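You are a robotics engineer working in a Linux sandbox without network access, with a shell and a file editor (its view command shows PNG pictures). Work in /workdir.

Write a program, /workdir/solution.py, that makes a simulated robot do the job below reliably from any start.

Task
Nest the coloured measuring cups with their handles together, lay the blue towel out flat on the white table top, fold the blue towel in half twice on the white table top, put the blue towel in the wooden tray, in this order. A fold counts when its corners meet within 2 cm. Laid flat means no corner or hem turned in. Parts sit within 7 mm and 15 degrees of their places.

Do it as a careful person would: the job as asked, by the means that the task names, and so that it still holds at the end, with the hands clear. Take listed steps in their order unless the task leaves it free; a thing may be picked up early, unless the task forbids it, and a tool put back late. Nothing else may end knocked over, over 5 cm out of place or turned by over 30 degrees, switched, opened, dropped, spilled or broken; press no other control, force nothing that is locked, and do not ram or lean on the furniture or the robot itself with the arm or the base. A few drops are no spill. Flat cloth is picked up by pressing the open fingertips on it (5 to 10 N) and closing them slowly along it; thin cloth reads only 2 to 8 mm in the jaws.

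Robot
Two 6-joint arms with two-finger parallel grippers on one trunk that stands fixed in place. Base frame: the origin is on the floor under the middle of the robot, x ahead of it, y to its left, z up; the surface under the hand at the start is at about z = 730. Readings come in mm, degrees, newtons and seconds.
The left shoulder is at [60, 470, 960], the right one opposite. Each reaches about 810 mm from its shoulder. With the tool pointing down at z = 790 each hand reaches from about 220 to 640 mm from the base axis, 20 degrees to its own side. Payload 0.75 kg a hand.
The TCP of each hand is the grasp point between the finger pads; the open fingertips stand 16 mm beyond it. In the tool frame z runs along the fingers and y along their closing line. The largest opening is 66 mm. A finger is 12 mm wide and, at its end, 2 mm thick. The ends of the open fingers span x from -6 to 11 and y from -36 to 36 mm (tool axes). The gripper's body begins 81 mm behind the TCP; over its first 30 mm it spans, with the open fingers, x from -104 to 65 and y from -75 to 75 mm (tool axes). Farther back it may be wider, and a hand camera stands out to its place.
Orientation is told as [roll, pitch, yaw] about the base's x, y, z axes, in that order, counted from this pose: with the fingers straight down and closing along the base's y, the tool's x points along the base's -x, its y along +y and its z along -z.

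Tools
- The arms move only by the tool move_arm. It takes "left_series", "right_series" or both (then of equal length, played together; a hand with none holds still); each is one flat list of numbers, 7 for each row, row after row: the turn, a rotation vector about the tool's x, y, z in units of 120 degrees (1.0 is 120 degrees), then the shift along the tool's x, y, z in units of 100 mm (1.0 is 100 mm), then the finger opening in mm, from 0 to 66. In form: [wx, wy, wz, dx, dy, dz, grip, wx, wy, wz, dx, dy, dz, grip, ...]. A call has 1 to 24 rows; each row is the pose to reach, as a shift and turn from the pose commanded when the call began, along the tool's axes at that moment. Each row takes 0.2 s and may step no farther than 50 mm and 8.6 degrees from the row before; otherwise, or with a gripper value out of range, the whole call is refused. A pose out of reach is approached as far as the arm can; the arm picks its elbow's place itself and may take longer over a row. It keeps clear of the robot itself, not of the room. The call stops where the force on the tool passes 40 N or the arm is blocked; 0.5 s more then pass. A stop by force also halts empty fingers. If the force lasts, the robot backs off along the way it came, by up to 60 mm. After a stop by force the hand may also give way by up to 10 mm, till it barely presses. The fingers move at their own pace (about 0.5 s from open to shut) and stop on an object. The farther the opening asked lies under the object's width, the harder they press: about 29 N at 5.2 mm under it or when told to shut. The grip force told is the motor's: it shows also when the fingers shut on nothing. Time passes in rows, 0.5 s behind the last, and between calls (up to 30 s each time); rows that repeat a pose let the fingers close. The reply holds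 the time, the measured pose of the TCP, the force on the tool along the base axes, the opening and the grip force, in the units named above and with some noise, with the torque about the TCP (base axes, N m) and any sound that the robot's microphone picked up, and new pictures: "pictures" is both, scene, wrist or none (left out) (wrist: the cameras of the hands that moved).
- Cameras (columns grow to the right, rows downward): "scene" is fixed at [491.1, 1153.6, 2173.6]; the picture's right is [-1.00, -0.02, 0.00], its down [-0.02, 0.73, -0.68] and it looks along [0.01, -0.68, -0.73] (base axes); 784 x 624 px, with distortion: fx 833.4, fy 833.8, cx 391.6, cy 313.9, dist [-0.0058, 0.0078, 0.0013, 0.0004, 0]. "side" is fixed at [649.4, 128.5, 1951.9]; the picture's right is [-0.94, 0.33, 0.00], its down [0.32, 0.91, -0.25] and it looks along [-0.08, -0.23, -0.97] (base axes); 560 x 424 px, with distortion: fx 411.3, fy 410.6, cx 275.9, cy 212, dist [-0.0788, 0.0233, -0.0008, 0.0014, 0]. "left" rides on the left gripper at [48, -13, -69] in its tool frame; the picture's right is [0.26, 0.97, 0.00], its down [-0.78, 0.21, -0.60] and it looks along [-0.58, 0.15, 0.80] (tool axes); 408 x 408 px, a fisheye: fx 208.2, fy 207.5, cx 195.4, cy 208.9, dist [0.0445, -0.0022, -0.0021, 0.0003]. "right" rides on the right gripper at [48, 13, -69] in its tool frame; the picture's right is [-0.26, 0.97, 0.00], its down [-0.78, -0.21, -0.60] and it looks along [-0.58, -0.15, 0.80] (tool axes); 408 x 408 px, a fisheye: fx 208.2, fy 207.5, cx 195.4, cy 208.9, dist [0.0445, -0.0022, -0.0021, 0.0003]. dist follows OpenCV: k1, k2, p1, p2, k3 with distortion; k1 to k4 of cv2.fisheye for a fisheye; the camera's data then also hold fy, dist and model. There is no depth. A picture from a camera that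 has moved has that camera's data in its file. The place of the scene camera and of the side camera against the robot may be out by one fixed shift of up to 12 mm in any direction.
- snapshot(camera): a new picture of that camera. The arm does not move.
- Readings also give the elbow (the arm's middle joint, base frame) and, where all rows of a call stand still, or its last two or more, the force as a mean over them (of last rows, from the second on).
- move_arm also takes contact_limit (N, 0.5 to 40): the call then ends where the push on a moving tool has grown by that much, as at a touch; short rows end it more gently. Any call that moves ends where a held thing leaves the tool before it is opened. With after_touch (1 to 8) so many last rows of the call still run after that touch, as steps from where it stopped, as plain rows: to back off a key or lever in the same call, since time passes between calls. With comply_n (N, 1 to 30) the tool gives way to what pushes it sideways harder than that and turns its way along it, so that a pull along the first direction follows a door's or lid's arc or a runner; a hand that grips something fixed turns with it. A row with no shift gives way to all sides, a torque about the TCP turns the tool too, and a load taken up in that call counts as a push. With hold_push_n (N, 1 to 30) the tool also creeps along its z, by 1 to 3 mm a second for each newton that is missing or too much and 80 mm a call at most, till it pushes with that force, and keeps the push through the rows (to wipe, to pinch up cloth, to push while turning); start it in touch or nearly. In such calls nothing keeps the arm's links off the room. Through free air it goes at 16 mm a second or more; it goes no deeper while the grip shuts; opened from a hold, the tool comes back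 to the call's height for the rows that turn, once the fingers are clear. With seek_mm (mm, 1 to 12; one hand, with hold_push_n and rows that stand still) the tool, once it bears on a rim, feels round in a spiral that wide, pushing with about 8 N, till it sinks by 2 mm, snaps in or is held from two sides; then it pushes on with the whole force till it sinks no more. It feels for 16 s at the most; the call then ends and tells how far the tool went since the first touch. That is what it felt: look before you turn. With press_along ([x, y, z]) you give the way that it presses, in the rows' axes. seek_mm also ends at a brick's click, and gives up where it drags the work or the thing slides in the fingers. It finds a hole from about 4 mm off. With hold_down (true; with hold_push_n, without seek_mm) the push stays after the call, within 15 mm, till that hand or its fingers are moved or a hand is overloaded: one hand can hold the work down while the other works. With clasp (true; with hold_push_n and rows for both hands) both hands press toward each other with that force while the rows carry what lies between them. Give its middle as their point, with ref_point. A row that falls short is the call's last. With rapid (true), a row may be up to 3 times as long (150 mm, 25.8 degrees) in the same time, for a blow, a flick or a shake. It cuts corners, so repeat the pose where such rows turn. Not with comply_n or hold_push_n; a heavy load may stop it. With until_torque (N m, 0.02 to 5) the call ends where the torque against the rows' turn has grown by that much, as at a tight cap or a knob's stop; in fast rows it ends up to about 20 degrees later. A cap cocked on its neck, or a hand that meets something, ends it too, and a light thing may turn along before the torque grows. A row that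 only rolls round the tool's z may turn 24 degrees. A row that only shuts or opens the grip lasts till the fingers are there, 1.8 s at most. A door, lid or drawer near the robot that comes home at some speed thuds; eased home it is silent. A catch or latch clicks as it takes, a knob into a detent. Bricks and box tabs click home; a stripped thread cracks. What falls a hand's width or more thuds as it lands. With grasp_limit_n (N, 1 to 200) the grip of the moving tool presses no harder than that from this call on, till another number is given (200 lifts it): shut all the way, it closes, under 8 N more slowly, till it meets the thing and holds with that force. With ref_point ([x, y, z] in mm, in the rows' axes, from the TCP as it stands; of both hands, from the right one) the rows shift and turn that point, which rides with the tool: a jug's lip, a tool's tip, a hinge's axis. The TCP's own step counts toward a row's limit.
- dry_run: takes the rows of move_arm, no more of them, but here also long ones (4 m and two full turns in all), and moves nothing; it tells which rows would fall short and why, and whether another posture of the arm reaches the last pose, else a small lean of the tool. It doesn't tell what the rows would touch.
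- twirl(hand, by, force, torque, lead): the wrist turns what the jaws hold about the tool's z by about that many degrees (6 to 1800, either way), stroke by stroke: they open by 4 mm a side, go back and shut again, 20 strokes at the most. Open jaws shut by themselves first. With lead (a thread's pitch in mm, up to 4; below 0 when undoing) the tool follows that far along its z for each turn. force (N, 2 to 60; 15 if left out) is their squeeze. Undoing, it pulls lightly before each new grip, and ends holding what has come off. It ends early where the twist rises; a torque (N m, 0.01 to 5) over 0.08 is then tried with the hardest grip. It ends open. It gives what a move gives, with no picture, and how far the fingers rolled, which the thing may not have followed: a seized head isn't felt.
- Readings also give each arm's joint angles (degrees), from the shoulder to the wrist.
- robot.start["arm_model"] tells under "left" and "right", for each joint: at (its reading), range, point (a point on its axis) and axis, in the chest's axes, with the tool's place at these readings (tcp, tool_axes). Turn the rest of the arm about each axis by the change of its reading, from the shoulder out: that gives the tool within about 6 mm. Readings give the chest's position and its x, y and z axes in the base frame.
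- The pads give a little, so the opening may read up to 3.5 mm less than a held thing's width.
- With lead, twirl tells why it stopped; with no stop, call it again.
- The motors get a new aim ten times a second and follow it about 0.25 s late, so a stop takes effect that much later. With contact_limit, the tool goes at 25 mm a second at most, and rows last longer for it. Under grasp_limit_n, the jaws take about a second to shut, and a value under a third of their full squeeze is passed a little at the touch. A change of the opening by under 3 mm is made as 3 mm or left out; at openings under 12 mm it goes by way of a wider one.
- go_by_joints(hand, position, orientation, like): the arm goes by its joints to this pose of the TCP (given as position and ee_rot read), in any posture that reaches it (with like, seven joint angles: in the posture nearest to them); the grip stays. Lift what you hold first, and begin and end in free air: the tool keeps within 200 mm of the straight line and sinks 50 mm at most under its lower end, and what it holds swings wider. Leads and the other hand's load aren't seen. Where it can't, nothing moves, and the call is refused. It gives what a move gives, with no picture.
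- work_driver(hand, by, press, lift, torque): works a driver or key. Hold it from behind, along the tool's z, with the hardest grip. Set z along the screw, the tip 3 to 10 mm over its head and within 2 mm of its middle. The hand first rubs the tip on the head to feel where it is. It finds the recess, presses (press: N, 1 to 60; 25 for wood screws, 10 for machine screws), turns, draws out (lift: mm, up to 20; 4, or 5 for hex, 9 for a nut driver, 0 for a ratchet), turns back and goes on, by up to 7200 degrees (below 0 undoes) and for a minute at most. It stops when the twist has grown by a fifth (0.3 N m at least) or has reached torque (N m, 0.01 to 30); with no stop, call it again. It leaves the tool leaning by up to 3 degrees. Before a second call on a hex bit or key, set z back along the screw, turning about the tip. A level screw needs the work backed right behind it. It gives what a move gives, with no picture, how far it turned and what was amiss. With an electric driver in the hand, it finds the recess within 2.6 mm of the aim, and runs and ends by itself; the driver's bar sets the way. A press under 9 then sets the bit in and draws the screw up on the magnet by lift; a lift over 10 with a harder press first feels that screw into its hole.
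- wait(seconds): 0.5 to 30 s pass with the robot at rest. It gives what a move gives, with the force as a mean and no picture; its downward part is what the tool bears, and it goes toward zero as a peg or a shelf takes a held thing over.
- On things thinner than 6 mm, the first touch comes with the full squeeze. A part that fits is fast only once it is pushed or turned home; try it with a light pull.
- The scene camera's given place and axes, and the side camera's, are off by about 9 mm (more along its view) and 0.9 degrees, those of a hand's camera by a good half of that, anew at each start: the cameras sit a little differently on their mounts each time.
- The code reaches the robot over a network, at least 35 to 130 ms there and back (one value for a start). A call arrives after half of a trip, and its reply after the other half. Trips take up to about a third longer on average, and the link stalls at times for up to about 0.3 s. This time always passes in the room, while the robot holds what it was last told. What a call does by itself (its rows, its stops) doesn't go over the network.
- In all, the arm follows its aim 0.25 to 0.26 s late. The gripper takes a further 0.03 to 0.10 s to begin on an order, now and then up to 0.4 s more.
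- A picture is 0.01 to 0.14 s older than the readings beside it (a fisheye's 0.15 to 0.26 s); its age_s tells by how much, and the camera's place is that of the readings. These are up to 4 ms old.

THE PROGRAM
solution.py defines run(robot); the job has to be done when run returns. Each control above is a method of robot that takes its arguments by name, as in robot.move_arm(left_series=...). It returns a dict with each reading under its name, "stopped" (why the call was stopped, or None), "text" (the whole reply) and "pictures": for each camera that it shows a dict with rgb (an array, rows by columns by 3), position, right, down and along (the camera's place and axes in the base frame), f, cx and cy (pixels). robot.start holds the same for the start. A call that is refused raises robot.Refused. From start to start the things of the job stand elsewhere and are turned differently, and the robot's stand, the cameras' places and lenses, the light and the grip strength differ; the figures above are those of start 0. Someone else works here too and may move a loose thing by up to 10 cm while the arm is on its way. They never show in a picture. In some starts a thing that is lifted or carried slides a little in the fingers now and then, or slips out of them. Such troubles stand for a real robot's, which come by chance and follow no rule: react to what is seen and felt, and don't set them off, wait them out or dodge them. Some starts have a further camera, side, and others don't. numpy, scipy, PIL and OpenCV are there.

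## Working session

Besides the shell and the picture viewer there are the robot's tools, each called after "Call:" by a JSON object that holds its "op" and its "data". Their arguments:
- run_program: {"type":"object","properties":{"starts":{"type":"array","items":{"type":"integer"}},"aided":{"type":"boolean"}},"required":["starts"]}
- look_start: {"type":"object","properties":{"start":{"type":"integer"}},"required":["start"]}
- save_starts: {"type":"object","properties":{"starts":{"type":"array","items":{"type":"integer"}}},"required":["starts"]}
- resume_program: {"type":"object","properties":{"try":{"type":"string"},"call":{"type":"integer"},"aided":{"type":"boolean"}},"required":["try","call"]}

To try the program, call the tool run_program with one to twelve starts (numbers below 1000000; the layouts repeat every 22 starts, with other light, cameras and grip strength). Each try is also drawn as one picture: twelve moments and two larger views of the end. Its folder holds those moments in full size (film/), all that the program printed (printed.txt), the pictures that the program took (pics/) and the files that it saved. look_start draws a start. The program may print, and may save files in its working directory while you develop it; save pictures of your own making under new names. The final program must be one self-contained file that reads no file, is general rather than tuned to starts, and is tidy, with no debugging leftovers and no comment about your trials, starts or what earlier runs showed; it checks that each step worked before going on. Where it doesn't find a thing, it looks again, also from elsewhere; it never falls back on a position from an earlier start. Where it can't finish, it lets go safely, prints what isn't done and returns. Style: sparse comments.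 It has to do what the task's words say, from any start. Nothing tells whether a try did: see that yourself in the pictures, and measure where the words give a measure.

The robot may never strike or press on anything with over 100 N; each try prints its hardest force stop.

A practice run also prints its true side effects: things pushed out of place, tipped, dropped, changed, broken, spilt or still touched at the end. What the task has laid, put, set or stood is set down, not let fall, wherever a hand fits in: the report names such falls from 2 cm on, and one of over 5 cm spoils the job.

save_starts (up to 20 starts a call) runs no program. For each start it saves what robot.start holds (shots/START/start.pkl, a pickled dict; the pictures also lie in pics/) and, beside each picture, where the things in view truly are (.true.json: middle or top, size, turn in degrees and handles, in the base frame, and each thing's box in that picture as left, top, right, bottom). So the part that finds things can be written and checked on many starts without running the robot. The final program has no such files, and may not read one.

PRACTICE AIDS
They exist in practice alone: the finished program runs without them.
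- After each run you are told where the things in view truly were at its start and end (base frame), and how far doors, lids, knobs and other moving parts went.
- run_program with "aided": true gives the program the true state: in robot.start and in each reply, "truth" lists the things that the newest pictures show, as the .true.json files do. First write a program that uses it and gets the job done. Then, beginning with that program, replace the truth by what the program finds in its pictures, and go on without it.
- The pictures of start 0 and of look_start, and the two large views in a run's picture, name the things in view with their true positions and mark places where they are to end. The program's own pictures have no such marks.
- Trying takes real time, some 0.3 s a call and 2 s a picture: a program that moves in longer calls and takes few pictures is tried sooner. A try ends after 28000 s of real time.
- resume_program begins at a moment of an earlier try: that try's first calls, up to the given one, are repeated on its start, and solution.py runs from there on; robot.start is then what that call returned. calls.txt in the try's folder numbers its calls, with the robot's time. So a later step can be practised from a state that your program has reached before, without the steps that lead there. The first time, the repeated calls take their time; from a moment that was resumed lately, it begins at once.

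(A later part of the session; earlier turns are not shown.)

```bash
cd /workdir; cat src/p6_hands.py; cat dev/ybase.py
```

```text
# ---------------------------------------------------------------- handling cloth

PINCH = 50.0
NIP = 7.5
PRESS = 5.0


def fingertips(point, yaw, lean=0.0, toward=None):
    """The tool's pose that has the ends of its fingers at point."""
    return hand_pose(point + UP * 6 * abs(math.sin(math.radians(lean))), yaw, lean, toward) @ pose((-PAD, 0, -TIP))


def tip_of(T):
    return carry(T, (PAD, 0, TIP))


def yaw_at(arm, T):
    """The hand's yaw, counted the way its wrist has turned to it."""
    azimuth = bearing(T[:3, 3] - arm.shoulder)
    return azimuth + wrap(bearing(T[:3, 1]) - 90 - azimuth)


def tilted(T, angle, toward):
    """Turns the tool about its fingertips so that they point more toward the given bearing."""
    return pose(tip_of(T), turn(angle * heading(toward - 90))) @ pose(-tip_of(T)) @ T


def outstretched(arm, T):
    """Leans the tool away from the shoulder as far as the reach demands."""
    toward = bearing(tip_of(T) - arm.shoulder)
    for angle in range(max(0, int(tip_of(T)[2] - arm.shoulder[2]) // 6), 112, 2):
        if strain(arm, tilted(T, angle, toward)) < 563:
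            break
    return tilted(T, angle, toward)


def rolled(arm, T, toward):
    """Like outstretched, but as far as possible by tilting toward the given bearing alone."""
    options = [tilted(T, angle, toward) for angle in range(0, 60, 2)]
    return outstretched(arm, min(options, key=lambda option: max(562, strain(arm, option))))


def scooping(pin, inward, opening, most=20):
    """One fingertip on the folded towel at pin, the other on the table outside its edge."""
    opening = max(opening, 6)
    roll = min(most, math.degrees(math.asin(min(1, 6 / opening))))
    between = -math.cos(math.radians(roll)) * heading(inward) + math.sin(math.radians(roll)) * UP
    return tilted(fingertips(pin + between * opening / 2, inward - 90), roll, inward)


def stroke(rig, paths, openings, push):
    """Presses the fingertips down while they slide through the poses and the openings."""
    aims, grips, closing = {}, {}, openings[-1] < openings[0]
    for arm, path in paths.items():
        goals = [arm.goal]
        for T in path:
            goals.append(arm.solve(T, goals[-1]))
            if goals[-1] is None:
                raise Trouble(f"the {arm.name} hand cannot reach {T[:3, 3].round()}")
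        aims[arm] = arm.aims(goals[:1], push / 2) + arm.aims(goals[:1] * 2 + goals[1:], push)
        grips[arm] = np.r_[[arm.grip] * 3, openings]
    rig.send(aims, grips, landed=True, grasp_limit_n=200 if closing else NIP)


def nip(rig, arms):
    """Shuts the fingers on a ridge of cloth, gently so as not to snarl it; a thick one needs more."""
    for force in (NIP, 16):
        if arms:
            rig.send({arm: [arm.aim] * 3 for arm in arms}, {arm: [0] * 3 for arm in arms}, landed=True, grasp_limit_n=force)
        arms = [arm for arm in arms if arm.width > 6.5]


def steps(start, end):
    """Openings from start to end, in steps that the gripper makes properly."""
    return np.linspace(start, end, int(abs(end - start) / 4.9) + 1)[1:]


def rub(rig, arms, opening, push=PRESS, slide=0 * UP):
    """Opens or shuts the fingers along the cloth while the hands slide by the given amount."""
    openings = steps(arms[0].grip, opening)
    shares = np.arange(1, len(openings) + 1) / len(openings)
    stroke(rig, {arm: [shifted(arm.wanted(), slide * s) for s in shares] for arm in arms}, openings, push)


def hover(rig, poses, opening):
    for arm in poses:
        arm.grip = opening
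    bring(rig, {arm: shifted(T, UP * 80) for arm, T in poses.items()})
    rig.follow({arm: [shifted(T, UP * h) for h in (55, 38)] for arm, T in poses.items()})


def alight(rig, poses):
    """Comes down from hovering until the fingertips just touch."""
    rig.lower(poses, [20, 10, 2], step=4.6)


def bring(rig, poses):
    goals = {arm: reach_for(arm, T) for arm, T in poses.items()}
    if any(q is None for q in goals.values()):
        raise Trouble("a place is out of reach")
    rig.travel(goals)


def rise(rig, arms, height=70.0):
    rig.follow({arm: [shifted(arm.wanted(), UP * h) for h in (8, 25, height)] for arm in arms})


def sweep(rig, stations, step=20.0):
    """Takes the hands through a list of stations, each a pose per arm, and checks that they still hold."""
    rig.follow({arm: [station[arm] for station in stations] for arm in stations[0]}, step=step)
    if not all(arm.holds() for arm in stations[0]):
        raise Trouble("the towel slipped")


def tauten(rig, pair, width, limit, step):
    """Draws the hands apart until the cloth holds them back. pair gives their poses for a width."""
    while True:
        sweep(rig, [pair(width)], 30)
        span = norm(tip_of(rig.left.tool()) - tip_of(rig.right.tool()))
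        print('      span', round(width), round(width - span, 1), rig.left.force[1], rig.right.force[1])  # DEBUG
        if width - span > 8 or width >= limit:
            return min(width, span + 5)
        width = min(width + step, limit)


def draping(hang, run):
    """Distances and heights along which hanging cloth is laid so that its lower end trails all the time."""
    heights = np.array([1.13, 1.03, 0.97, 0.915, 0.75, 0.5, 0.26, 0.1]) * hang
    trailing = np.array([0, 0, 0.12, 0.2, 0.445, 0.725, 0.91, 0.98]) * hang
    return list(zip(trailing + np.array([0, 0.2, 0.4, 0.6, 0.7, 0.8, 0.9, 0.95]) * (run - hang), heights))
import os,glob,traceback
RUN,CALL='055_start72',427
def pop():
    for f in sorted(glob.glob('/workdir/tmp/q/*.todo')):
        try: os.rename(f,f[:-5]+'.done'); return open(f[:-5]+'.done').read()
        except OSError: pass
class Lab(Towel):
    def setup(s,rec):
        s.rec=rec; s.G=gauge(RUN); s.heights=np.zeros(MAP.shape[:2],np.float32); s.lane=(-400,200); s.near=205
    def corners(s):
        s.rec.snapshot(camera='scene'); return carry(s.G,truth_towel(s.rec)['own_corners'])
    def tell(s,name,d=None):
        c=s.corners(); o=truth_towel(s.rec)
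        if d is None: say(name,round(s.rec.t),'h',round(norm(c[0]-c[3])),round(norm(c[1]-c[2])),'|',round(norm(c[0]-c[1])),round(norm(c[2]-c[3])),(c-[0,0,730]).round().astype(int).tolist(),'top',o['top_z']); return c
        m=c[:3].mean(0); say(name,round(s.rec.t),'q',spread4(c),'q3',spread4(c[:3]),np.c_[(c-m)@heading(d),(c-m)@heading(d+90),c[:,2]-730].round().astype(int).tolist(),'top',o['top_z'],[a.width for a in s.rig.arms]); return c
    def shot(s,name,*cams):
        s.rig.note(s.rec.wait(seconds=0.5))
        for c in cams: s.rec.snapshot(camera=c)
        note(s.rec,name,tips=[tip_of(a.tool()) for a in s.rig.arms],w=[a.width for a in s.rig.arms])
    def reopen(s):
        rub(s.rig,s.rig.arms,52,4); rise(s.rig,s.rig.arms)
    def long_fold(s,chart,place=(360,-90),opening=50,push=6,inset=24,lean=10):
        rig=s.rig; fold=Fold(opening,push,(inset,inset),1,place,0,0,[(100,150,10,1),(185,145,15,1),(172,126,15,1),(142,113,15,1),(115,96,18,1),(70,62,22,1),(20,12,22,1)])
        box=np.roll(chart.rectangle(),1,0)
        ends=np.array([box[0]+box[1],box[2]+box[3]])/2; along=unit(ends[1]-ends[0]); aside=np.cross(UP,along)
        stripe=math.copysign(7.2,dark_stripe(chart.shade,ends.mean(0)-35*along,aside,along))
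        ends+=np.outer([inset,-inset],along); width=norm(ends[1]-ends[0]); leans=np.array([lean,lean])
        hover(rig,s.bar(fold,ends.mean(0),width,bearing(aside),leans),opening)
        shade=mosaic(rig.look(*rig.arms),blueness,TABLE+2)[0]
        shifts=np.array([dark_stripe(shade,end,aside,way*along) for end,way in zip(ends,(1,-1))])-stripe
        ends+=np.outer(((shifts+CHECKS/2)%CHECKS-CHECKS/2).clip(-9,9),aside); say('shifts',shifts)
        middle,lying=ends.mean(0),bearing(ends[1]-ends[0])+90
        s.pinch_crease(s.bar(fold,middle,width,lying,leans),fold); say('jaws',[a.width for a in rig.arms])
        d=heading(lying); place=at(place,TABLE)
        st=[(middle+UP*h,width+w,lying,leans,0) for h,w in((10,0),(40,2),(138,4))]+[(place+x*d+UP*h,width+4,lying,leans,roll) for x,h,roll,_ in fold.stations]
        st=[{arm:rolled(arm,T,lying) for arm,T in s.bar(fold,*x).items()} for x in st]
        sweep(rig,st[:5]); s.shot('hang1','scene'); sweep(rig,st[5:],15); s.shot('land1','scene','right')
        rig.fingers(rig.arms,24)
        rig.follow({arm:[outstretched(arm,shifted(T,UP*h-x*d)) for x,h in((22,14),(34,70))] for arm,T in st[-1].items()},step=15)
    def mid_pinch(s,chart,opening=66,push=9,inset=65,relax=True):
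        rig,R=s.rig,s.rig.right; box=chart.rectangle(); park(rig,rig.left)
        ends=np.array([box[0]+box[1],box[2]+box[3]])/2; along=unit(ends[1]-ends[0]); aside=np.cross(UP,along)
        stripe=math.copysign(7.5,dark_stripe(chart.shade,ends.mean(0)-35*along,aside,along))
        p=ends[0]+inset*along; yaw=bearing(along); lean=next(l for l in range(0,40,2) if strain(R,fingertips(p,yaw,l))<556)
        hover(rig,{R:fingertips(p,yaw,lean)},opening)
        shade=mosaic(rig.look(R),blueness,TABLE+4)[0]
        sh=dark_stripe(shade,p-20*along,aside,along)-stripe; p=p+aside*np.clip((sh+18)%36-18,-9,9); say('shift',round(sh,1),'lean',lean,'box',norm(np.roll(box,-1,0)-box))
        alight(rig,{R:fingertips(p+UP*1,yaw,lean)})
        if relax: rub(rig,[R],21,push); rub(rig,[R],11,1)
        else: rub(rig,[R],11,push)
        nip(rig,[R]); s.shot('shut2','right'); say('jaw',R.width,R.squeeze)
        return p,yaw,lean
    def one_drape(s,p,yaw,lean,place,trailing,way):
        rig,R=s.rig,s.rig.right; d=heading(trailing)
        S=[(190,230,10),(270,225,15),(250,202,15),(215,190,15),(185,173,15),(140,140,20),(70,70,22),(20,10,25)]
        st=[{R:outstretched(R,fingertips(p+UP*h,yaw,lean))} for h in(10,40,215)]
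        st+=[{R:rolled(R,tilted(fingertips(at(place,TABLE)+x*d+UP*h,trailing-90*way),roll,trailing),trailing)} for x,h,roll in S]
        sweep(rig,st[:5]); s.shot('hang2','scene'); sweep(rig,st[5:],15); s.shot('land2','scene','right'); s.tell('landed',trailing)
        s.unhand(trailing)
    def unhand(s,trailing):
        rig,R=s.rig,s.rig.right; T=R.wanted(); rig.fingers([R],24)
        rig.follow({R:[outstretched(R,shifted(T,UP*h-x*heading(trailing))) for x,h in((22,14),(34,70))]},step=15)
    def edge_pose(s,pin,inward,opening,high,most):
        opening=max(opening,high+2); roll=min(most,math.degrees(math.asin(high/opening)))
        between=-math.cos(math.radians(roll))*heading(inward)+math.sin(math.radians(roll))*UP
        return tilted(fingertips(pin+between*opening/2,inward-90),roll,inward)
    def edge_grasp(s,edge,inward,depth,opening,high,most,push):
        rig,R=s.rig,s.rig.right; pin=edge+depth*heading(inward); P=lambda o:s.edge_pose(pin,inward,o,high,most)
        hover(rig,{R:P(opening)},opening); alight(rig,{R:P(opening)}); s.shot('edge0','right')
        os_=steps(opening,12); stroke(rig,{R:[shifted(P(o),UP*2) for o in os_]},os_,push); nip(rig,[R]); s.shot('edge1','right'); say('edge jaw',R.width,R.squeeze)
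        return pin
    def carry_back(s,pin,inward,depth,roll=25):
        rig,R=s.rig,s.rig.right; d=heading(inward); hang=215-depth+3; P=lambda x,h,r=roll:rolled(R,tilted(fingertips(pin+x*d+UP*h,inward-90),r,inward),inward)
        sweep(rig,[{R:shifted(R.wanted(),UP*12)}]+[{R:P(x,h,15)} for x,h in((15,70),(70,170),(hang,hang+50))]); s.shot('hang3','scene')
        sweep(rig,[{R:P(hang+20-x,h,15+10*(h<100))} for x,h in draping(hang,hang+20)]+[{R:P(0,10)}],15); s.shot('land3','scene','right')
        s.unhand(inward)
    def finish1(s):
        cr=[e for e in pickle.load(open(f'/workdir/runs/{RUN}/res.pkl','rb')) if e['label']=='crease' and e['call']<CALL][-1]; ends=cr['ends']
        s.find_crease=lambda *a:(ends.mean(0),norm(ends[1]-ends[0]),bearing(ends[1]-ends[0])+90,cr['leans']); s.pinch_crease=lambda *a:None
        s.fold(None,FOLDS[0]); del s.find_crease,s.pinch_crease
    def fold2(s,order='L',push=9,relax=1,opening=66,**k):
        rig=s.rig; f=FOLDS[1]; f.opening=opening; f.place=(395,-110); f.__dict__.update(k)
        def pc(poses,fold):
            for arms in ([rig.arms] if order=='T' else [[a] for a in rig.arms]):
                alight(rig,{a:poses[a] for a in arms})
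                if relax: rub(rig,arms,21,push); rub(rig,arms,11,relax)
                else: rub(rig,arms,11,push)
            nip(rig,rig.arms); s.tell('pinched',78)
        ch=s.scan(); s.tell('half',78); s.pinch_crease=pc; s.fold(ch,f); del s.pinch_crease; s.tell('quarter',f.trailing)
    def sc(s,pin,inward,opening,most=20):
        opening=max(opening,6); roll=min(most,math.degrees(math.asin(min(1,6/opening))))
        between=-math.cos(math.radians(roll))*heading(inward)+math.sin(math.radians(roll))*UP
        return tilted(fingertips(pin+between*opening/2,inward-90,s.lean),roll,inward)
    def scoop2(s,depth=40,aside=22,push=5):
        rig,R=s.rig,s.rig.right; box=s.scan().rectangle(); s.box=box; park(rig,rig.left); inward=bearing(box[2]-box[1])+90
        pin=box[2]+aside*heading(inward+90)+depth*heading(inward)
        for s.lean in range(0,45,3):
            if max(strain(R,s.sc(pin,inward,o)) for o in (66,14))<560: break
        hover(rig,{R:s.sc(pin,inward,OPEN)},OPEN); alight(rig,{R:s.sc(pin,inward,OPEN)}); s.shot('edge0','right')
        os_=steps(OPEN,14); stroke(rig,{R:[shifted(s.sc(pin,inward,o),UP*2) for o in os_]},os_,push); nip(rig,[R]); s.shot('edge1','right'); say('lean',s.lean,'pin',pin); s.tell('scooped',inward-90)
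        s.pin,s.inward,s.depth,s.aside=pin,inward,depth,aside; s.skew=math.degrees(math.atan2(73-aside,107-depth))
    def target(s):
        s.final=-4; c=np.array([414,-475,736.]); c=carry(s.G,c)+12*heading(s.final)
        return c-(107-s.depth)*heading(s.final)-(73-s.aside)*heading(s.final+90)
    def hang_in(s):
        rig,R=s.rig,s.rig.right; pin=s.target(); d=heading(s.final+s.skew); d0=heading(s.inward+s.skew)
        hang=math.hypot(215-s.depth,146-s.aside)+5 if s.skew>15 else 215-s.depth+12
        P=lambda p,i:{R:outstretched(R,s.sc(p,i,0,10))}
        sweep(rig,[P(s.pin+x*d0+UP*h,s.inward) for x,h in((0,12),(10,70),(50,160),(80,hang+40))]); s.shot('lifted','scene')
        a=s.pin+80*d0+UP*(hang+50); b=pin+(hang+20)*d+UP*(hang+55)
        sweep(rig,[P(a+t*(b-a),s.inward+t*(s.final-s.inward)) for t in (0.25,0.5,0.75,1)]); s.shot('over','scene')
        sweep(rig,[P(pin+(hang+20-x)*d+UP*h,s.final) for x,h in draping(hang,hang+20)],15); s.land(pin)
    def drag_in(s,high=80):
        rig,R=s.rig,s.rig.right; pin=s.target(); d=heading(s.final+s.skew); d0=heading(s.inward+s.skew)
        pts=[s.pin+UP*12,s.pin-20*heading(90)+UP*high*0.7,at(pin+380*d,TABLE+high).clip(None,(570,999,999)),at(pin+260*d,TABLE+high).clip(None,(560,999,999)),at(pin+150*d,TABLE+high),at(pin+50*d,TABLE+45),pin+UP*16]
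        tail=s.pin+120*d0; st=[]
        for a,b in zip(pts,pts[1:]):
            for p in np.linspace(a,b,math.ceil(norm(b-a)/14),endpoint=False):
                t=bearing(tail-p); tail=p+120*heading(t); st.append({R:outstretched(R,s.sc(p,t-s.skew,0,10))})
        k=len(st)//2; sweep(rig,st[:k]); s.shot('drag','scene'); sweep(rig,st[k:k+8]); s.shot('drag','scene'); sweep(rig,st[k+8:]); s.final=t-s.skew; s.land(pin)
    def land(s,pin):
        rig,R=s.rig,s.rig.right; rig.lower({R:s.sc(pin,s.final,0,10)},[12,4]); s.shot('land','scene','right'); s.tell('landed',s.final-90); s.pin=pin
    def unscoop(s,opening=30,push=2):
        rig,R=s.rig,s.rig.right; os_=steps(6,opening)
        stroke(rig,{R:[shifted(s.sc(s.pin,s.final,o,10),UP*4) for o in os_]},os_,push); rise(rig,[R],80); s.shot('free','scene','right'); s.tell('stowed',s.final-90)
    def two(s,pins,inward,opening,lift=0,roll=None,high=4,most=20):
        out={}
        for arm,pin,lean in zip(s.rig.arms,pins,s.leans):
            o=max(opening,6); r=min(most,math.degrees(math.asin(min(1,high/o)))) if roll is None else roll
            between=-math.cos(math.radians(r))*heading(inward)+math.sin(math.radians(r))*UP
            out[arm]=tilted(fingertips(pin+between*o/2+UP*lift,inward+90,lean),r,inward)
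        return out
    def side_scoop(s,depth=40,inset=(25,25),push=6,leans=(-8,15),opening=OPEN):
        rig=s.rig; box=s.scan().rectangle(); s.tell('half',125); s.leans=leans; s.depth=depth; s.inset=inset
        e=unit(box[3]-box[0]); inward=bearing(e)-90; pins=[box[3]-inset[0]*e+depth*heading(inward),box[0]+inset[1]*e+depth*heading(inward)]
        say('pins',*pins,'strain',[round(strain(a,T)) for a,T in s.two(pins,inward,14).items()])
        hover(rig,s.two(pins,inward,opening),opening); alight(rig,s.two(pins,inward,opening)); s.shot('side0','left','right')
        os_=steps(opening,11); P=[s.two(pins,inward,o,2) for o in os_]; stroke(rig,{a:[p[a] for p in P] for a in rig.arms},os_,push); nip(rig,rig.arms); s.shot('side1','left','right'); s.tell('scooped',125)
        s.pins,s.inward=pins,inward; s.width=norm(pins[0]-pins[1])
    def st(s,c,h,b,roll=0,dw=3):
        n=heading(b+90); P=s.two([at(c,TABLE+h)+k*(s.width+dw)/2*n for k in(1,-1)],b,0,roll=roll)
        return {a:rolled(a,T,b) for a,T in P.items()}
    def udrape(s,x0=300,y=-60,back=40,endroll=0):
        rig=s.rig; m=(s.pins[0]+s.pins[1])/2; d=heading(s.inward); hang=292-s.depth+4
        sweep(rig,[s.st(m+x*d,h,s.inward,8) for x,h in((0,12),(10,70),(50,170),(70,hang+30))])
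        sweep(rig,[s.st((x0+60,y),hang+45,s.inward/2),s.st((x0,y),hang+40,0)]); s.shot('uhang','scene'); s.tell('uhang',0)
        path=draping(hang,hang+35)[:6]
        sweep(rig,[s.st((x0+x,y),h,0) for x,h in path],15); s.shot('ulaid','scene','left','right'); c=s.tell('ulaid',0)
        low=c[c[:,2]<760]; say('low',low.round(),'hands',[tip_of(a.tool()).round() for a in rig.arms]); s.low=low; s.y=y; s.turn=(x0+path[-1][0],path[-1][1])
    def uclose(s,back=40,endroll=0,dy=0):
        rig=s.rig; xe=s.low[:,0].min(); x1,h1=s.turn; xp=xe+back; y=s.y+dy+s.low[:,1].max()-5-(s.y+(s.width+3)/2+s.inset[0])
        sweep(rig,[s.st((x,y),h,0,r) for x,h,r in((xe+146,105,0),(xp+50,58,endroll/2),(xp+12,22,endroll),(xp,12,endroll))],12)
        s.end=[at((xp,y+k*(s.width+3)/2),TABLE+5) for k in(1,-1)]; rig.lower(s.two(s.end,0,0,roll=endroll),[7,2]); s.shot('uclosed','scene','left','right'); s.tell('closed',0)
    def uopen(s,to=46,push=0.5):
        rig=s.rig; os_=steps(6,to); P=[s.two(s.end,0,o,2,roll=0) for o in os_]; stroke(rig,{a:[p[a] for p in P] for a in rig.arms},os_,push); s.shot('uopen','left','right'); s.tell('opened',0)
        rise(rig,rig.arms); s.shot('ufree','scene','left','right'); s.tell('quarter',0)
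    def cfold(s,g=13,depth=40,push=6,lopen=66,lpush=9,place=(395,-110),trailing=45,airroll=0):
        rig=s.rig; L,R=rig.arms; f=FOLDS[1]; f.opening=66; f.insets=(17,depth); ch=s.scan(); s.tell('half',78)
        middle,width,lying,leans=s.find_crease(ch,f); rise(rig,[R],70)
        def P(c,w,b,roll=0,o=0,share=1,out=0):
            n=heading(b+90); l=s.bar(f,c,w,b,leans,roll)[L]; pin=c-w/2*n+g*heading(b); o=max(o,6); r=min(15,math.degrees(math.asin(min(1,4/o))))+out
            between=-math.cos(math.radians(r))*n+math.sin(math.radians(r))*UP
            return {L:l,R:tilted(tilted(fingertips(pin+between*o/2,b,s.lean),r,b+90),roll*0,b)}
        for s.lean in range(0,45,3):
            if max(strain(R,P(middle,width,lying,0,o)[R]) for o in (66,14))<565: break
        say('lean',s.lean,leans)
        A=P(middle,width,lying,0,66); hover(rig,{R:A[R]},66); alight(rig,A)
        if lopen<66: rig.fingers([L],lopen)
        rub(rig,[L],11,lpush); s.shot('c0','right')
        os_=steps(66,11); stroke(rig,{R:[shifted(P(middle,width,lying,0,o)[R],UP*2) for o in os_]},os_,push); nip(rig,rig.arms); s.shot('c1','left','right'); s.tell('pinched',78)
        d=heading(trailing); pl=at(place,TABLE)
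        st=[(middle+UP*h,width+w,lying,0) for h,w in((10,0),(40,2),(138,4))]+[(pl+x*d+UP*h,width+4,trailing if k else (lying+trailing)/2,roll) for k,(x,h,roll,_) in enumerate(f.stations)]
        st=[{a:rolled(a,T,x[2]) for a,T in P(*x).items()} for x in st]
        sweep(rig,st[:5]); s.shot('chang','scene','right'); s.tell('hang',trailing); sweep(rig,st[5:],15); s.shot('cland','scene','right'); s.tell('landed',trailing)
        rig.fingers(rig.arms,24); rig.follow({a:[outstretched(a,shifted(T,UP*h-x*d)) for x,h in((22,14),(34,70))] for a,T in st[-1].items()},step=15)
        s.shot('cfree','scene','right'); s.tell('quarter',trailing)
    def uopen2(s,to=30,push=3,shift=0):
        rig=s.rig; rub(rig,rig.arms,to,push,-shift*heading(0)); s.shot('uopen','left','right'); s.tell('opened',0); rise(rig,rig.arms,45); s.shot('ufree','scene','left'); s.tell('free',0)
    def pat(s,out=8,push=5):
        rig=s.rig; L,R=rig.arms; park(rig,R); p=s.end[0]-out*heading(0); T=lambda x,h:outstretched(L,fingertips(p-x*heading(0)+UP*h,0))
        L.grip=20; bring(rig,{L:T(0,60)}); rig.move(L,T(0,40)); rig.lower({L:T(0,0)},[28,20]); rig.move(L,T(3,12),T(8,3),step=3); rig.send({L:L.aims([L.goal]*3,push)},landed=True)
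        s.shot('pat','left'); s.tell('patted',0); rise(rig,[L]); s.shot('patted','scene','left'); s.tell('after',0)
def run(robot):
    global QUIET; QUIET=True
    rec=Rec(robot); rig=resume(rec,RUN,CALL); T=Lab(rig,[]); T.setup(rec); code=pop(); t0=time.time()
    try: exec(code,dict(globals(),T=T,rig=rig,rec=rec,L=rig.left,R=rig.right))
    except Exception as e: say(traceback.format_exc()[-500:])
    finally: rec.save(); pickle.dump(RES,open('res.pkl','wb')); say('clock',round(t0)%10000,round(time.time())%10000)
```

```bash
cd /workdir; cat src/p5_cloth.py; cat dev/devlib.py; cat dev/e3.py
```

```text
# ---------------------------------------------------------------- seeing the towel and the tray

LENGTH, WIDTH = 430.0, 292.0
CHECKS = 36.0
TRAY = 288.0, 228.0, 30.0
TRAY_FLOOR = 6.0
MAP = np.stack(np.meshgrid(np.arange(130, 800, CELL), np.arange(-740, 360, CELL), [TABLE]), -1)[:, :, 0]


def disc(radius):
    return cv2.getStructuringElement(cv2.MORPH_ELLIPSE, (2 * round(radius / CELL) + 1,) * 2)


def on_map(image, points):
    return sample(image, (np.asarray(points)[..., :2] - MAP[0, 0, :2]) / CELL)


def blueness(view):
    r, g, b = cv2.split(view.image)
    return np.minimum(b - r, 3.5 * np.minimum(g - r, b - g)) / (b + r + 0.1)


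def woodness(view):
    return np.float32((view.hue > 14) & (view.hue < 48)) * (5 * view.saturation - 1).clip(0, 1)


def mosaic(views, measure, level):
    """Lays a measure of the pictures out on MAP, favouring near views. Also tells which cells were seen."""
    points = MAP + UP * (level - TABLE)
    total = weight = 0
    for view in views:
        uv = view.project(points)
        share = sample(unblocked(view), uv) * np.float32(300 / norm(points - view.pose[:3, 3])) ** 8
        total, weight = total + share * sample(measure(view), uv), weight + share
    return total / (weight + 1e-9), weight > 1e-4


def largest_patch(mask):
    count, labels, stats, _ = cv2.connectedComponentsWithStats(np.uint8(mask))
    if count < 2:
        return np.zeros(mask.shape, np.uint8)
    return np.uint8(binary_fill_holes(labels == 1 + stats[1:, cv2.CC_STAT_AREA].argmax()))


def outline_of(mask):
    """The mask's edge as points CELL apart, anticlockwise from above."""
    contour = max(cv2.findContours(mask, cv2.RETR_EXTERNAL, cv2.CHAIN_APPROX_NONE)[0], key=len)[::-1, 0]
    points = MAP[contour[:, 1], contour[:, 0]]
    points = (points + np.roll(points, 1, 0) + np.roll(points, -1, 0)) / 3
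    run = np.r_[0, norm(np.diff(points, axis=0)).cumsum()]
    return np.stack([np.interp(np.arange(0, run[-1], CELL), run, p) for p in points.T], 1)


def line_through(points):
    """A point and a direction, running from the first of the points to the last."""
    dx, dy, x, y = cv2.fitLine(np.float32(points[:, :2]), cv2.DIST_HUBER, 2, 0.01, 0.01)[:, 0]
    along = np.array([dx, dy, 0.0])
    return np.array([x, y, TABLE]), along * (1 if along @ (points[-1] - points[0]) > 0 else -1)


def crossing(first, second):
    (p, u), (q, v) = first, second
    return p + u * np.cross(q - p, v)[2] / (np.cross(u, v)[2] + 1e-9)


class Corner:
    """A place where the outline turns; blunt is how much of its apex is missing."""

    def __init__(self, points):
        middle = len(points) // 2
        for start, end, missing in ((13, 36, 15), (6, 28, 8)):
            before = line_through(points[middle - end:middle - start + 1])
            after = line_through(points[middle + start:middle + end + 1])
            self.angle = 180 - (bearing(after[1]) - bearing(before[1]) + 90) % 360 + 90
            self.inward = bearing(after[1]) + self.angle / 2
            self.apex = crossing(before, after) if self.angle > 20 else points[middle]
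            self.blunt = norm(points - self.apex).min()
            self.tip = self.apex + heading(self.inward) * max(0, self.blunt - 5)
            self.square = abs(self.angle - 90) < 14 and self.blunt < missing
            if self.square:
                break


class Chart:
    """The towel as seen from above."""

    def __init__(self, views, level=TABLE + 1):
        self.views = views
        self.shade, seen = mosaic(views, blueness, level)
        strongest = cv2.dilate(self.shade, disc(7))
        blue = (self.shade > 0.07) & (self.shade > 0.4 * strongest) & (cv2.dilate(strongest, disc(20)) > 0.22)
        self.mask = largest_patch(cv2.morphologyEx(np.uint8(blue), cv2.MORPH_CLOSE, disc(24)))
        self.area = self.mask.sum() * CELL**2
        self.found = self.area > 2500
        self.corners, self.whole = [], False
        if not self.found:
            return
        self.middle = MAP[self.mask > 0].mean(0)
        self.outline = points = outline_of(self.mask)
        unseen = on_map(cv2.dilate(np.uint8(~seen), disc(12)), points[None])[0] > 0
        self.whole = not unseen.any()
        back, on = unit(points - np.roll(points, 20, 0)), unit(np.roll(points, -20, 0) - points)
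        turning = np.degrees(np.arctan2(np.cross(back, on)[:, 2], (back * on).sum(1)))
        for k in np.flatnonzero((turning > 42) & (turning == maximum_filter1d(turning, 41, mode="wrap"))):
            near = np.arange(k - 36, k + 37) % len(points)
            if not unseen[near[23:-23]].any():
                self.corners.append(Corner(points[near]))

    def hem(self, start, end):
        """From 0 to 1, how well the checks to the left of this line run along it."""
        along = unit(end - start)
        s, t = np.meshgrid(np.arange(30, norm(end - start) - 30, CELL), np.arange(8, 62, CELL))
        points = start + s[..., None] * along + t[..., None] * np.cross(UP, along)
        strip, cloth = on_map(self.shade, points), on_map(self.mask, points)
        size = 27, 27
        level = cv2.blur(strip, size)
        stripes = sum(cv2.blur((cv2.blur(strip, way) - level) ** 2, size) for way in ((27, 1), (1, 27)))
        return float((cloth * stripes / (cv2.blur((strip - level) ** 2, size) + 1e-4)).mean())

    def weave(self, point):
        """The bearing of the checks around this point, give or take right angles."""
        slope = cv2.Sobel(self.shade, -1, 1, 0) + 1j * cv2.Sobel(self.shade, -1, 0, 1)
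        weights = np.exp(-(norm(MAP - point) / 28) ** 2) * self.mask
        return math.degrees(np.angle((weights * slope**4 / (np.abs(slope) ** 2 + 1e-6)).sum())) / 4

    def bites(self, corner, opening):
        """The two pinches nearest to the corner that have both fingertips on the cloth and a ridge along the weave."""
        points = MAP[norm(MAP - corner.tip) < 90]
        cloth, found = cv2.erode(self.mask, disc(3)), []
        first = corner.inward + (self.weave(corner.tip + 32 * heading(corner.inward)) - corner.inward) % 90
        for yaw in (first, first - 90):
            pads = np.array([s * heading(yaw) + t * opening / 2 * heading(yaw + 90) for s in (-8, 8) for t in (-1, 1)])
            costs = norm(points - corner.tip) + 100 * (1 - on_map(cloth, points[:, None] + pads)).sum(1)
            found.append((costs.min(), points[costs.argmin()], yaw))
        return [(point, yaw) for _, point, yaw in sorted(found, key=lambda option: option[0])]

    def bulge(self, start, end):
        """How far the outline keeps away from this line."""
        return norm(np.linspace(start, end, 30)[:, None] - self.outline).min(1).max()

    def rectangle(self):
        """The corners of four lines fitted to the outline, anticlockwise, with the nearer long side first."""
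        points = self.outline
        box = np.array([at(p, TABLE) for p in cv2.boxPoints(cv2.minAreaRect(np.float32(points[:, :2])))])
        box = box if np.cross(box[1] - box[0], box[2] - box[1])[2] > 0 else box[::-1]
        for _ in range(2):
            ways = unit(np.roll(box, -1, 0) - box)
            nearest = np.cross(ways, points[:, None] - box)[..., 2].argmin(1)
            sides = [points[nearest == k] for k in range(4)]
            if min(map(len, sides)) >= 10:
                lines = [line_through(side[(side @ way).argsort()]) for side, way in zip(sides, ways)]
                box = np.array([crossing(lines[k - 1], lines[k]) for k in range(4)])
        sides = np.roll(box, -1, 0) - box
        return np.roll(box, -(norm(sides) + np.roll(norm(sides), 2) - 0.1 * sides[:, 1]).argmax(), 0)

    def flaws(self, deep, wide):
        """How far the outline is from a rectangle of this size, and how much of its bluntest corner is missing."""
        if not self.whole:
            return math.inf, math.inf
        box, points, apexes, blunts, skews = self.rectangle(), self.outline, [], [], []
        for k in range(4):
            outward = unit(unit(box[k] - box[k - 1]) + unit(box[k] - box[k - 3]))
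            near = points[((points @ outward).argmax() + np.arange(-36, 37)) % len(points)]
            before, after = line_through(near[:24]), line_through(near[49:])
            apexes.append(crossing(before, after))
            blunts.append(((apexes[-1] - near) @ outward).min())
            skews.append(abs(wrap(bearing(after[1]) - bearing(before[1]) - 90)))
        sides = np.roll(apexes, -1, 0) - apexes
        dent = np.cross(unit(sides), points[:, None] - apexes)[..., 2].min(1).max()
        print('   flaws', norm(sides), round(dent), np.round(skews), np.round(blunts))  # DEBUG
        return max(dent, *skews, *np.abs(norm(sides) - [wide, deep] * 2) - 2), max(blunts)


def dark_stripe(shade, point, way, along):
    """How far along way the middle of the nearest dark stripe lies from point."""
    s, t = np.meshgrid(np.arange(-CHECKS, CHECKS + 1, CELL), np.arange(8, 62, CELL))
    profile, weights = on_map(shade, point + s[..., None] * way + t[..., None] * along).mean(0), np.hanning(s.shape[1])
    wave = (profile - np.average(profile, weights=weights)) * weights * np.exp(2j * np.pi * s[0] / CHECKS)
    return np.angle(wave.sum()) * CHECKS / (2 * np.pi)


def hanging_length(view, top):
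    """How far the towel reaches down from top, seen from the left."""
    aside, down = np.meshgrid(np.arange(-130, 131, CELL), np.arange(0, top[2] - TABLE, CELL))
    uv = view.project(top + aside[..., None] * heading(0) - down[..., None] * UP)
    blue = cv2.morphologyEx(np.uint8(sample(blueness(view), uv) > 0.08), cv2.MORPH_CLOSE, disc(20))
    return down[largest_patch(blue) > 0].max(initial=0)


def find_tray(views):
    """The tray's pose, with x along it, or None."""
    wood, seen = mosaic(views, woodness, TABLE + TRAY[2])
    layers = np.float32(np.dstack([wood * seen, seen]))
    x, y = np.meshgrid(*[np.arange(-180, 181, CELL)] * 2)

    def mean(weights):
        sums = cv2.filter2D(layers, -1, np.float32(weights / weights.sum()), borderType=cv2.BORDER_CONSTANT)
        return (sums[..., 0] + 0.07) / (sums[..., 1] + 0.14)

    best = 0.42, None
    for yaw in range(-90, 90, 3):
        along, across = heading(yaw), heading(yaw + 90)
        outside = np.maximum(np.abs(x * along[0] + y * along[1]) - TRAY[0] / 2, np.abs(x * across[0] + y * across[1]) - TRAY[1] / 2)
        scores = mean((outside < 0) * np.where(outside < -20, 0.1, 1)) - mean((outside >= 0) & (outside < 16))
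        cell = np.unravel_index(scores.argmax(), scores.shape)
        if scores[cell] > best[0]:
            best = scores[cell], standing(*MAP[cell][:2], yaw, TABLE + TRAY_FLOOR)
    print('   tray', round(float(best[0]), 2), None if best[1] is None else (best[1][:2, 3], round(yaw_of(best[1]))))  # DEBUG
    return best[1]


def near_edge(views):
    """The x from which on the table is there."""
    top, _ = mosaic(views, lambda view: np.float32((view.saturation < 0.2) | (blueness(view) > 0.07)), TABLE)
    rows = np.abs(MAP[:, 0, 1] + 100) < 200
    gaps = MAP[0, (top[rows].mean(0) < 0.7) & (MAP[0, :, 0] < 330), 0]
    return gaps.max(initial=MAP[0, 0, 0])

import pickle, time, copy
np.set_printoptions(precision=1, suppress=True, linewidth=200)
say=print
_dbg=[]
def print(*a,**k):
    if 'View' in globals() and not _dbg and QUIET: _dbg.append(open('dbg.txt','w'))
    say(*a,**(dict(file=_dbg[0],flush=True) if _dbg else {}))
QUIET=False
class Timeout(BaseException): pass
class Rec:
    limit=1e9
    def __init__(s, robot):
        s.rig=None; s.base=0; s.robot=robot; s.start=robot.start; s.Refused=robot.Refused; s.log=[('start',{},robot.start)]; s.last=robot.start; s.t=robot.start.get('t',0)
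    def __getattr__(s,name):
        f=getattr(s.robot,name)
        def g(**kw):
            if s.t>s.limit: raise Timeout()
            t0=time.time(); r=f(**kw); r['wall']=time.time()-t0; r['arms']=copy.deepcopy([a.__dict__ for a in s.rig.arms]) if s.rig else None; s.log.append((name,kw,r)); s.last=r; s.t=r.get('t',s.t); r.get('stopped') and print('STOP',r['stopped'][:60]); return r
        return g
    def save(s): print('wall',round(sum(r.get('wall',0) for _,_,r in s.log[1:])),'pics',round(sum(r.get('wall',0) for n,_,r in s.log[1:] if n=='snapshot')),'sim',round(s.t-s.start['t'])); pickle.dump(s.log,open('log.pkl','wb'))
def towel_truth(rec,cam='side'):
    r=rec.snapshot(camera=cam)
    for o in r.get('truth',[]) if isinstance(r.get('truth'),list) else r.get('truth',{}).get('things',[]):
        if 'towel' in o['name']: return o
def things(r):
    t=r.get('truth',[]); return t['things'] if isinstance(t,dict) else t
def true_cups(truth):
    out={}
    D=[120,90,82,70,61,52,39]
    for o in truth:
        if 'measure' in o['name']:
            i=int(np.argmin([abs(o['size'][1]-d) for d in D])); a=math.radians(o['yaw'])
            out[i]=np.array([o['centre'][0]-25*math.cos(a),o['centre'][1]-25*math.sin(a),o['yaw'],*o['foot_top_z'],o['tilt']])
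    return out
def keep(obj,name='state.pkl'):
    rig=obj.rig; rb=rig.robot; rig.robot=None
    d=dict(arms=[a.__dict__ for a in rig.arms],cups=[{k:v for k,v in c.__dict__.items() if k not in('pinches','stations')} for c in obj.cups],bare=obj.bare)
    pickle.dump(d,open(name,'wb')); rig.robot=rb
def restore(rec,path):
    d=pickle.load(open(path,'rb'))
    rig=Rig.__new__(Rig); rig.robot=rec; rig.stopped=None; rig.arms=[]
    for a in d['arms']:
        arm=Arm.__new__(Arm); arm.__dict__.update(a); rig.arms.append(arm)
    rig.left,rig.right=rig.arms; rec.rig=rig
    return rig,d
def gauge(run):
    d=pickle.load(open(f'/workdir/runs/{run}/survey.pkl','rb')); s=int(run.split('start')[1])%22
    import json,glob
    tr={}
    for f in glob.glob(f'/workdir/shots/{s}/pics/*.true.json'):
        t=json.load(open(f)); tr.update(true_cups(t['things'] if isinstance(t,dict) else t))
    ks=[k for k in tr if d['cups'][k]['pose'] is not None]
    A=np.array([tr[k][:2] for k in ks]); B=np.array([d['cups'][k]['pose'][:2,3] for k in ks])
    a,b=A-A.mean(0),B-B.mean(0); th=math.atan2((a[:,0]*b[:,1]-a[:,1]*b[:,0]).sum(),(a*b).sum())
    G=pose((0,0,0),turn(UP*math.degrees(th))); G[:2,3]=B.mean(0)-G[:2,:2]@A.mean(0)
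    return G
def tw(rec,G,label='',cam='side'):
    o=towel_truth(rec,cam)
    if o is None: print(label,'towel not in view'); return None
    c=carry(G,o['own_corners']); print(label,'call',len(rec.log)-1+rec.base,c.round().astype(int).tolist(),'open',o['lies_open'],'top',o['top_z'],{k:v for k,v in o.items() if k not in('name','centre','corners','top_z','own_corners','lies_open','box')} or ''); return c
def resume(rec,run,call):
    """call: number in calls.txt of that run"""
    log=pickle.load(open(f'/workdir/runs/{run}/log.pkl','rb'))
    total=int(open(f'/workdir/runs/{run}/calls.txt').read().strip().split('\n')[-1].split()[0]); i=call-(total-(len(log)-1)); assert i>0
    rig=Rig.__new__(Rig); rig.robot=rec; rig.stopped=None; rig.arms=[]
    for a in log[i][2]['arms']:
        arm=Arm.__new__(Arm); arm.__dict__.update(a); rig.arms.append(arm)
    rig.left,rig.right=rig.arms; rec.rig=rig; rec.base=call
    if 'left_width' in log[i][2]: rig.note(log[i][2])
    return rig
def report(rig): print('   ',*[f'{a.name} {tip_of(a.tool())} err {a.tool()[:3,3]-a.wanted()[:3,3]} w {a.width} g {a.squeeze} f {a.force};' for a in rig.arms])
def shots(rig,*names):
    rig.note(rig.robot.wait(seconds=0.5))
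    for n in names: rig.robot.snapshot(camera=n)
def meets(c): print('   meet 0-3',(c[0]-c[3]).round(),'1-2',(c[1]-c[2]).round(),'0-1',(c[0]-c[1]).round(),'3-2',(c[3]-c[2]).round())
def spread4(c): return round(max(norm(a-b) for a in c for b in c))
def truth_of(rec):
    for n,k,r in rec.log[::-1]:
        for o in things(r):
            if 'towel' in o['name']:
                c=np.array(o['own_corners']); d=lambda i,j:round(norm(c[i]-c[j]))
                return f"open {o['lies_open']} top {o['top_z']} sides {d(0,1),d(1,2),d(2,3),d(3,0)} diag {d(0,2),d(1,3)} {c.astype(int).tolist()}"
        if n=='snapshot': break
    return ''

def truth_towel(rec):
    for n,k,r in rec.log[::-1][:12]:
        for o in things(r):
            if 'towel' in o['name']: return o
def flaw(o):
    """how far each own corner is from the best fitting true rectangle"""
    c=np.array(o['own_corners'])[:,:2]; best=None
    for m in (1,-1):
        A=np.array([[-215,-146*m],[215,-146*m],[215,146*m],[-215,146*m]],float); w=np.ones(4)
        for _ in range(12):
            a,b=A-w@A/w.sum(),c-w@c/w.sum(); th=math.atan2((w*(a[:,0]*b[:,1]-a[:,1]*b[:,0])).sum(),(w[:,None]*a*b).sum())
            e=norm(a@turn(UP*math.degrees(th))[:2,:2].T-b); w=1/(9+e**2)
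        if best is None or e.sum()<best.sum(): best=e
    order=sorted(range(4),key=lambda k:(c[k,0]>c[:,0].mean(),-c[k,1]))
    return best[order].round().astype(int)
RES=[]
def probe(rig,label,*cams):
    rec=rig.robot
    if not hasattr(rec,'log'): return
    if cams!=('scene',): rig.note(rec.wait(seconds=0.5))
    for c in cams: rec.snapshot(camera=c)
    note(rec,label,w=[a.width for a in rig.arms],sq=[a.squeeze for a in rig.arms],tips=[tip_of(a.tool()) for a in rig.arms])
def note(rec,label,**k):
    o=None
    for n,kw,r in rec.log[::-1]:
        if n!='snapshot' or o is not None: break
        o=next((x for x in things(r) if 'towel' in x['name']),None)
    RES.append(dict(label=label,call=len(rec.log)-1,t=rec.t,o=o,**k))
import random, traceback, os
def pairs(o):
    c=np.array(o['own_corners']); return round(norm(c[0]-c[1])),round(norm(c[2]-c[3]))
class Dev(Towel):
    used=None; o=None; views=0; stage=0; trials=0; var=None
    def mark(s,m): rec=s.rig.robot; s.out.append(m); print('##',m,len(rec.log)-1,round(rec.t),truth_of(rec))
    def scan(s):
        chart=Towel.scan(s); rec=s.rig.robot; s.o=o=truth_towel(rec); share=chart.area/LENGTH/WIDTH; used,s.used=s.used,None; s.last=used
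        note(rec,'scan',share=share,used=used,laid=list(s.laid),truth=o)
        if o is None: s.mark('?')
        elif used=='F': s.mark('F'+'/'.join(map(str,flaw(o))))
        elif used=='rough': s.mark('r')
        elif used=='f1': s.mark(f'h{max(pairs(o))}')
        elif used=='f2': s.mark(f"q{spread4(np.array(o['own_corners']))}")
        elif used=='st': s.mark(f"e{spread4(np.array(o['own_corners']))}")
        return chart
    def trail(s):
        l=Towel.trail(s); s.mark(f't{l:.0f}'); return l
    def lies_flat(s,chart):
        o=s.o; rec=s.rig.robot
        if o is None or not chart.whole or o['lies_open']<0.93 or chart.area<0.9*LENGTH*WIDTH: return False
        f=flaw(o); fl=chart.flaws(*SIZES[0])
        if fl[0]<20 and fl[1]<20 and s.views<2 and s.last:
            s.views+=1; note(rec,'closeups',flaw=f,flaws=Chart(chart.views+s.corner_views(chart.rectangle())).flaws(*SIZES[0]),far=fl)
        return f.max()<=9 and o['lies_open']>=0.97 or (s.lays>=3 or rec.t>LIMIT-350) and f.max()<=28 and o['lies_open']>=0.95
    def folded(s,chart,folds):
        share=chart.area/LENGTH/WIDTH; note(s.rig.robot,'folded',folds=folds,flaws=chart.flaws(*SIZES[folds]),share=share,truth=truth_towel(s.rig.robot))
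        return chart.whole and abs(share*2**folds-0.98)<0.25
    def vary(s,fold):
        s.var=s.R.choice([5,9,13,17]),s.R.choice([54,66,66]),s.R.choice('TL'); fold.push,fold.opening=s.var[:2]
    def pinch_crease(s,poses,fold):
        rig=s.rig
        if fold is FOLDS[0] or s.var[2]=='T': Towel.pinch_crease(s,poses,fold)
        else:
            for arm in rig.arms: alight(rig,{arm:poses[arm]}); rub(rig,[arm],11,fold.push)
            nip(rig,rig.arms)
        note(rig.robot,'var',var=s.var if fold is FOLDS[1] else None)
    def fold(s,chart,fold):
        rig=s.rig; k=FOLDS.index(fold)+1
        if k==2:
            for n in range(s.trials):
                if n and n%3==0: chart=s.scan()
                s.vary(fold); note(rig.robot,'trial',n=n); middle,width,lying,leans=s.find_crease(chart,fold)
                s.pinch_crease(s.bar(fold,middle,width,lying,leans),fold); probe(rig,'shut','left','right')
                rub(rig,rig.arms,fold.opening,9); rise(rig,rig.arms)
            if s.trials: s.used='f1'; chart=s.scan()
            s.trials=0 if s.trials else 12; s.vary(fold); s.out.append(str(s.var).replace(' ','').replace("'",''))
        note(rig.robot,f'fold{k}',box=chart.rectangle()); Towel.fold(s,chart,fold); s.used=f'f{k}'; s.lays=0
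    def pick(s):
        d=s.R.choice([32,42]); s.scoop=(d,s.R.choice([5,8]),s.R.choice([68,50]),*s.R.choice([(d+6,5),(d+6,0.5),(22,0.5)]))
    def stow(s,box):
        rig=s.rig; first=box
        for n in range(3):
            s.pick(); note(rig.robot,'stowtrial',scoop=s.scoop,box=box,truth=s.o); park(rig,rig.left); s.scoop_up(box); s.lay_down(first.mean(0),135); s.used='st'
            chart=s.scan(); box=chart.rectangle()
            if not s.folded(chart,2): raise Trouble('spoilt')
        s.pick(); note(rig.robot,'stow',scoop=s.scoop,box=box,truth=s.o); Towel.stow(s,box)
    def stowed(s):
        ok,seen=Towel.stowed(s); o=truth_towel(s.rig.robot); note(s.rig.robot,'stowed',ok=ok,truth=o)
        s.mark(f"s{o and spread4(np.array(o['own_corners']))}{'+' if ok else '-'}"); return ok,seen
    def let_go(s):
        import sys; e=sys.exc_info()[1]
        if e is not None: note(s.rig.robot,'trouble',e=str(e)); s.used=None; s.mark('!'+str(e)[-9:].replace(' ','_'))
        Towel.let_go(s)
def run(robot):
    global QUIET; QUIET=True
    rec=Rec(robot); rec.limit=LIMIT; out=[]; R=random.Random(int(abs(robot.start['left_position'][0]*977+robot.start['right_position'][1]*131)*10))
    m=re.search(r'start(\d+)',os.getcwd())
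    try:
        rig=Rig(rec); rec.rig=rig; N=Nesting(rig); N.survey(); keep(N,'survey.pkl')
        N.nest(); park(rig,*rig.arms); keep(N); T=Dev(rig,N.cups); T.out=out; T.R=R; T.trials=12*(int(m[1])%2 if m else R.randrange(2)); T.mark(f'N{round(rec.t)}/{len(N.failed)}')
        for k in range(6):
            try:
                T.finish(); T.mark(f'DONE{rec.t:.0f}')
                if rec.t>LIMIT-300: break
            except Trouble as e: T.mark('!!'+str(e)[-9:])
            except Exception as e: print(traceback.format_exc()); T.mark('CRASH '+repr(e)[:40]); T.let_go()
    except (Trouble,Timeout) as e: out.append('END '+str(e))
    finally: rec.save(); pickle.dump(RES,open('res.pkl','wb')); say(' '.join(out))
LIMIT=1650
```

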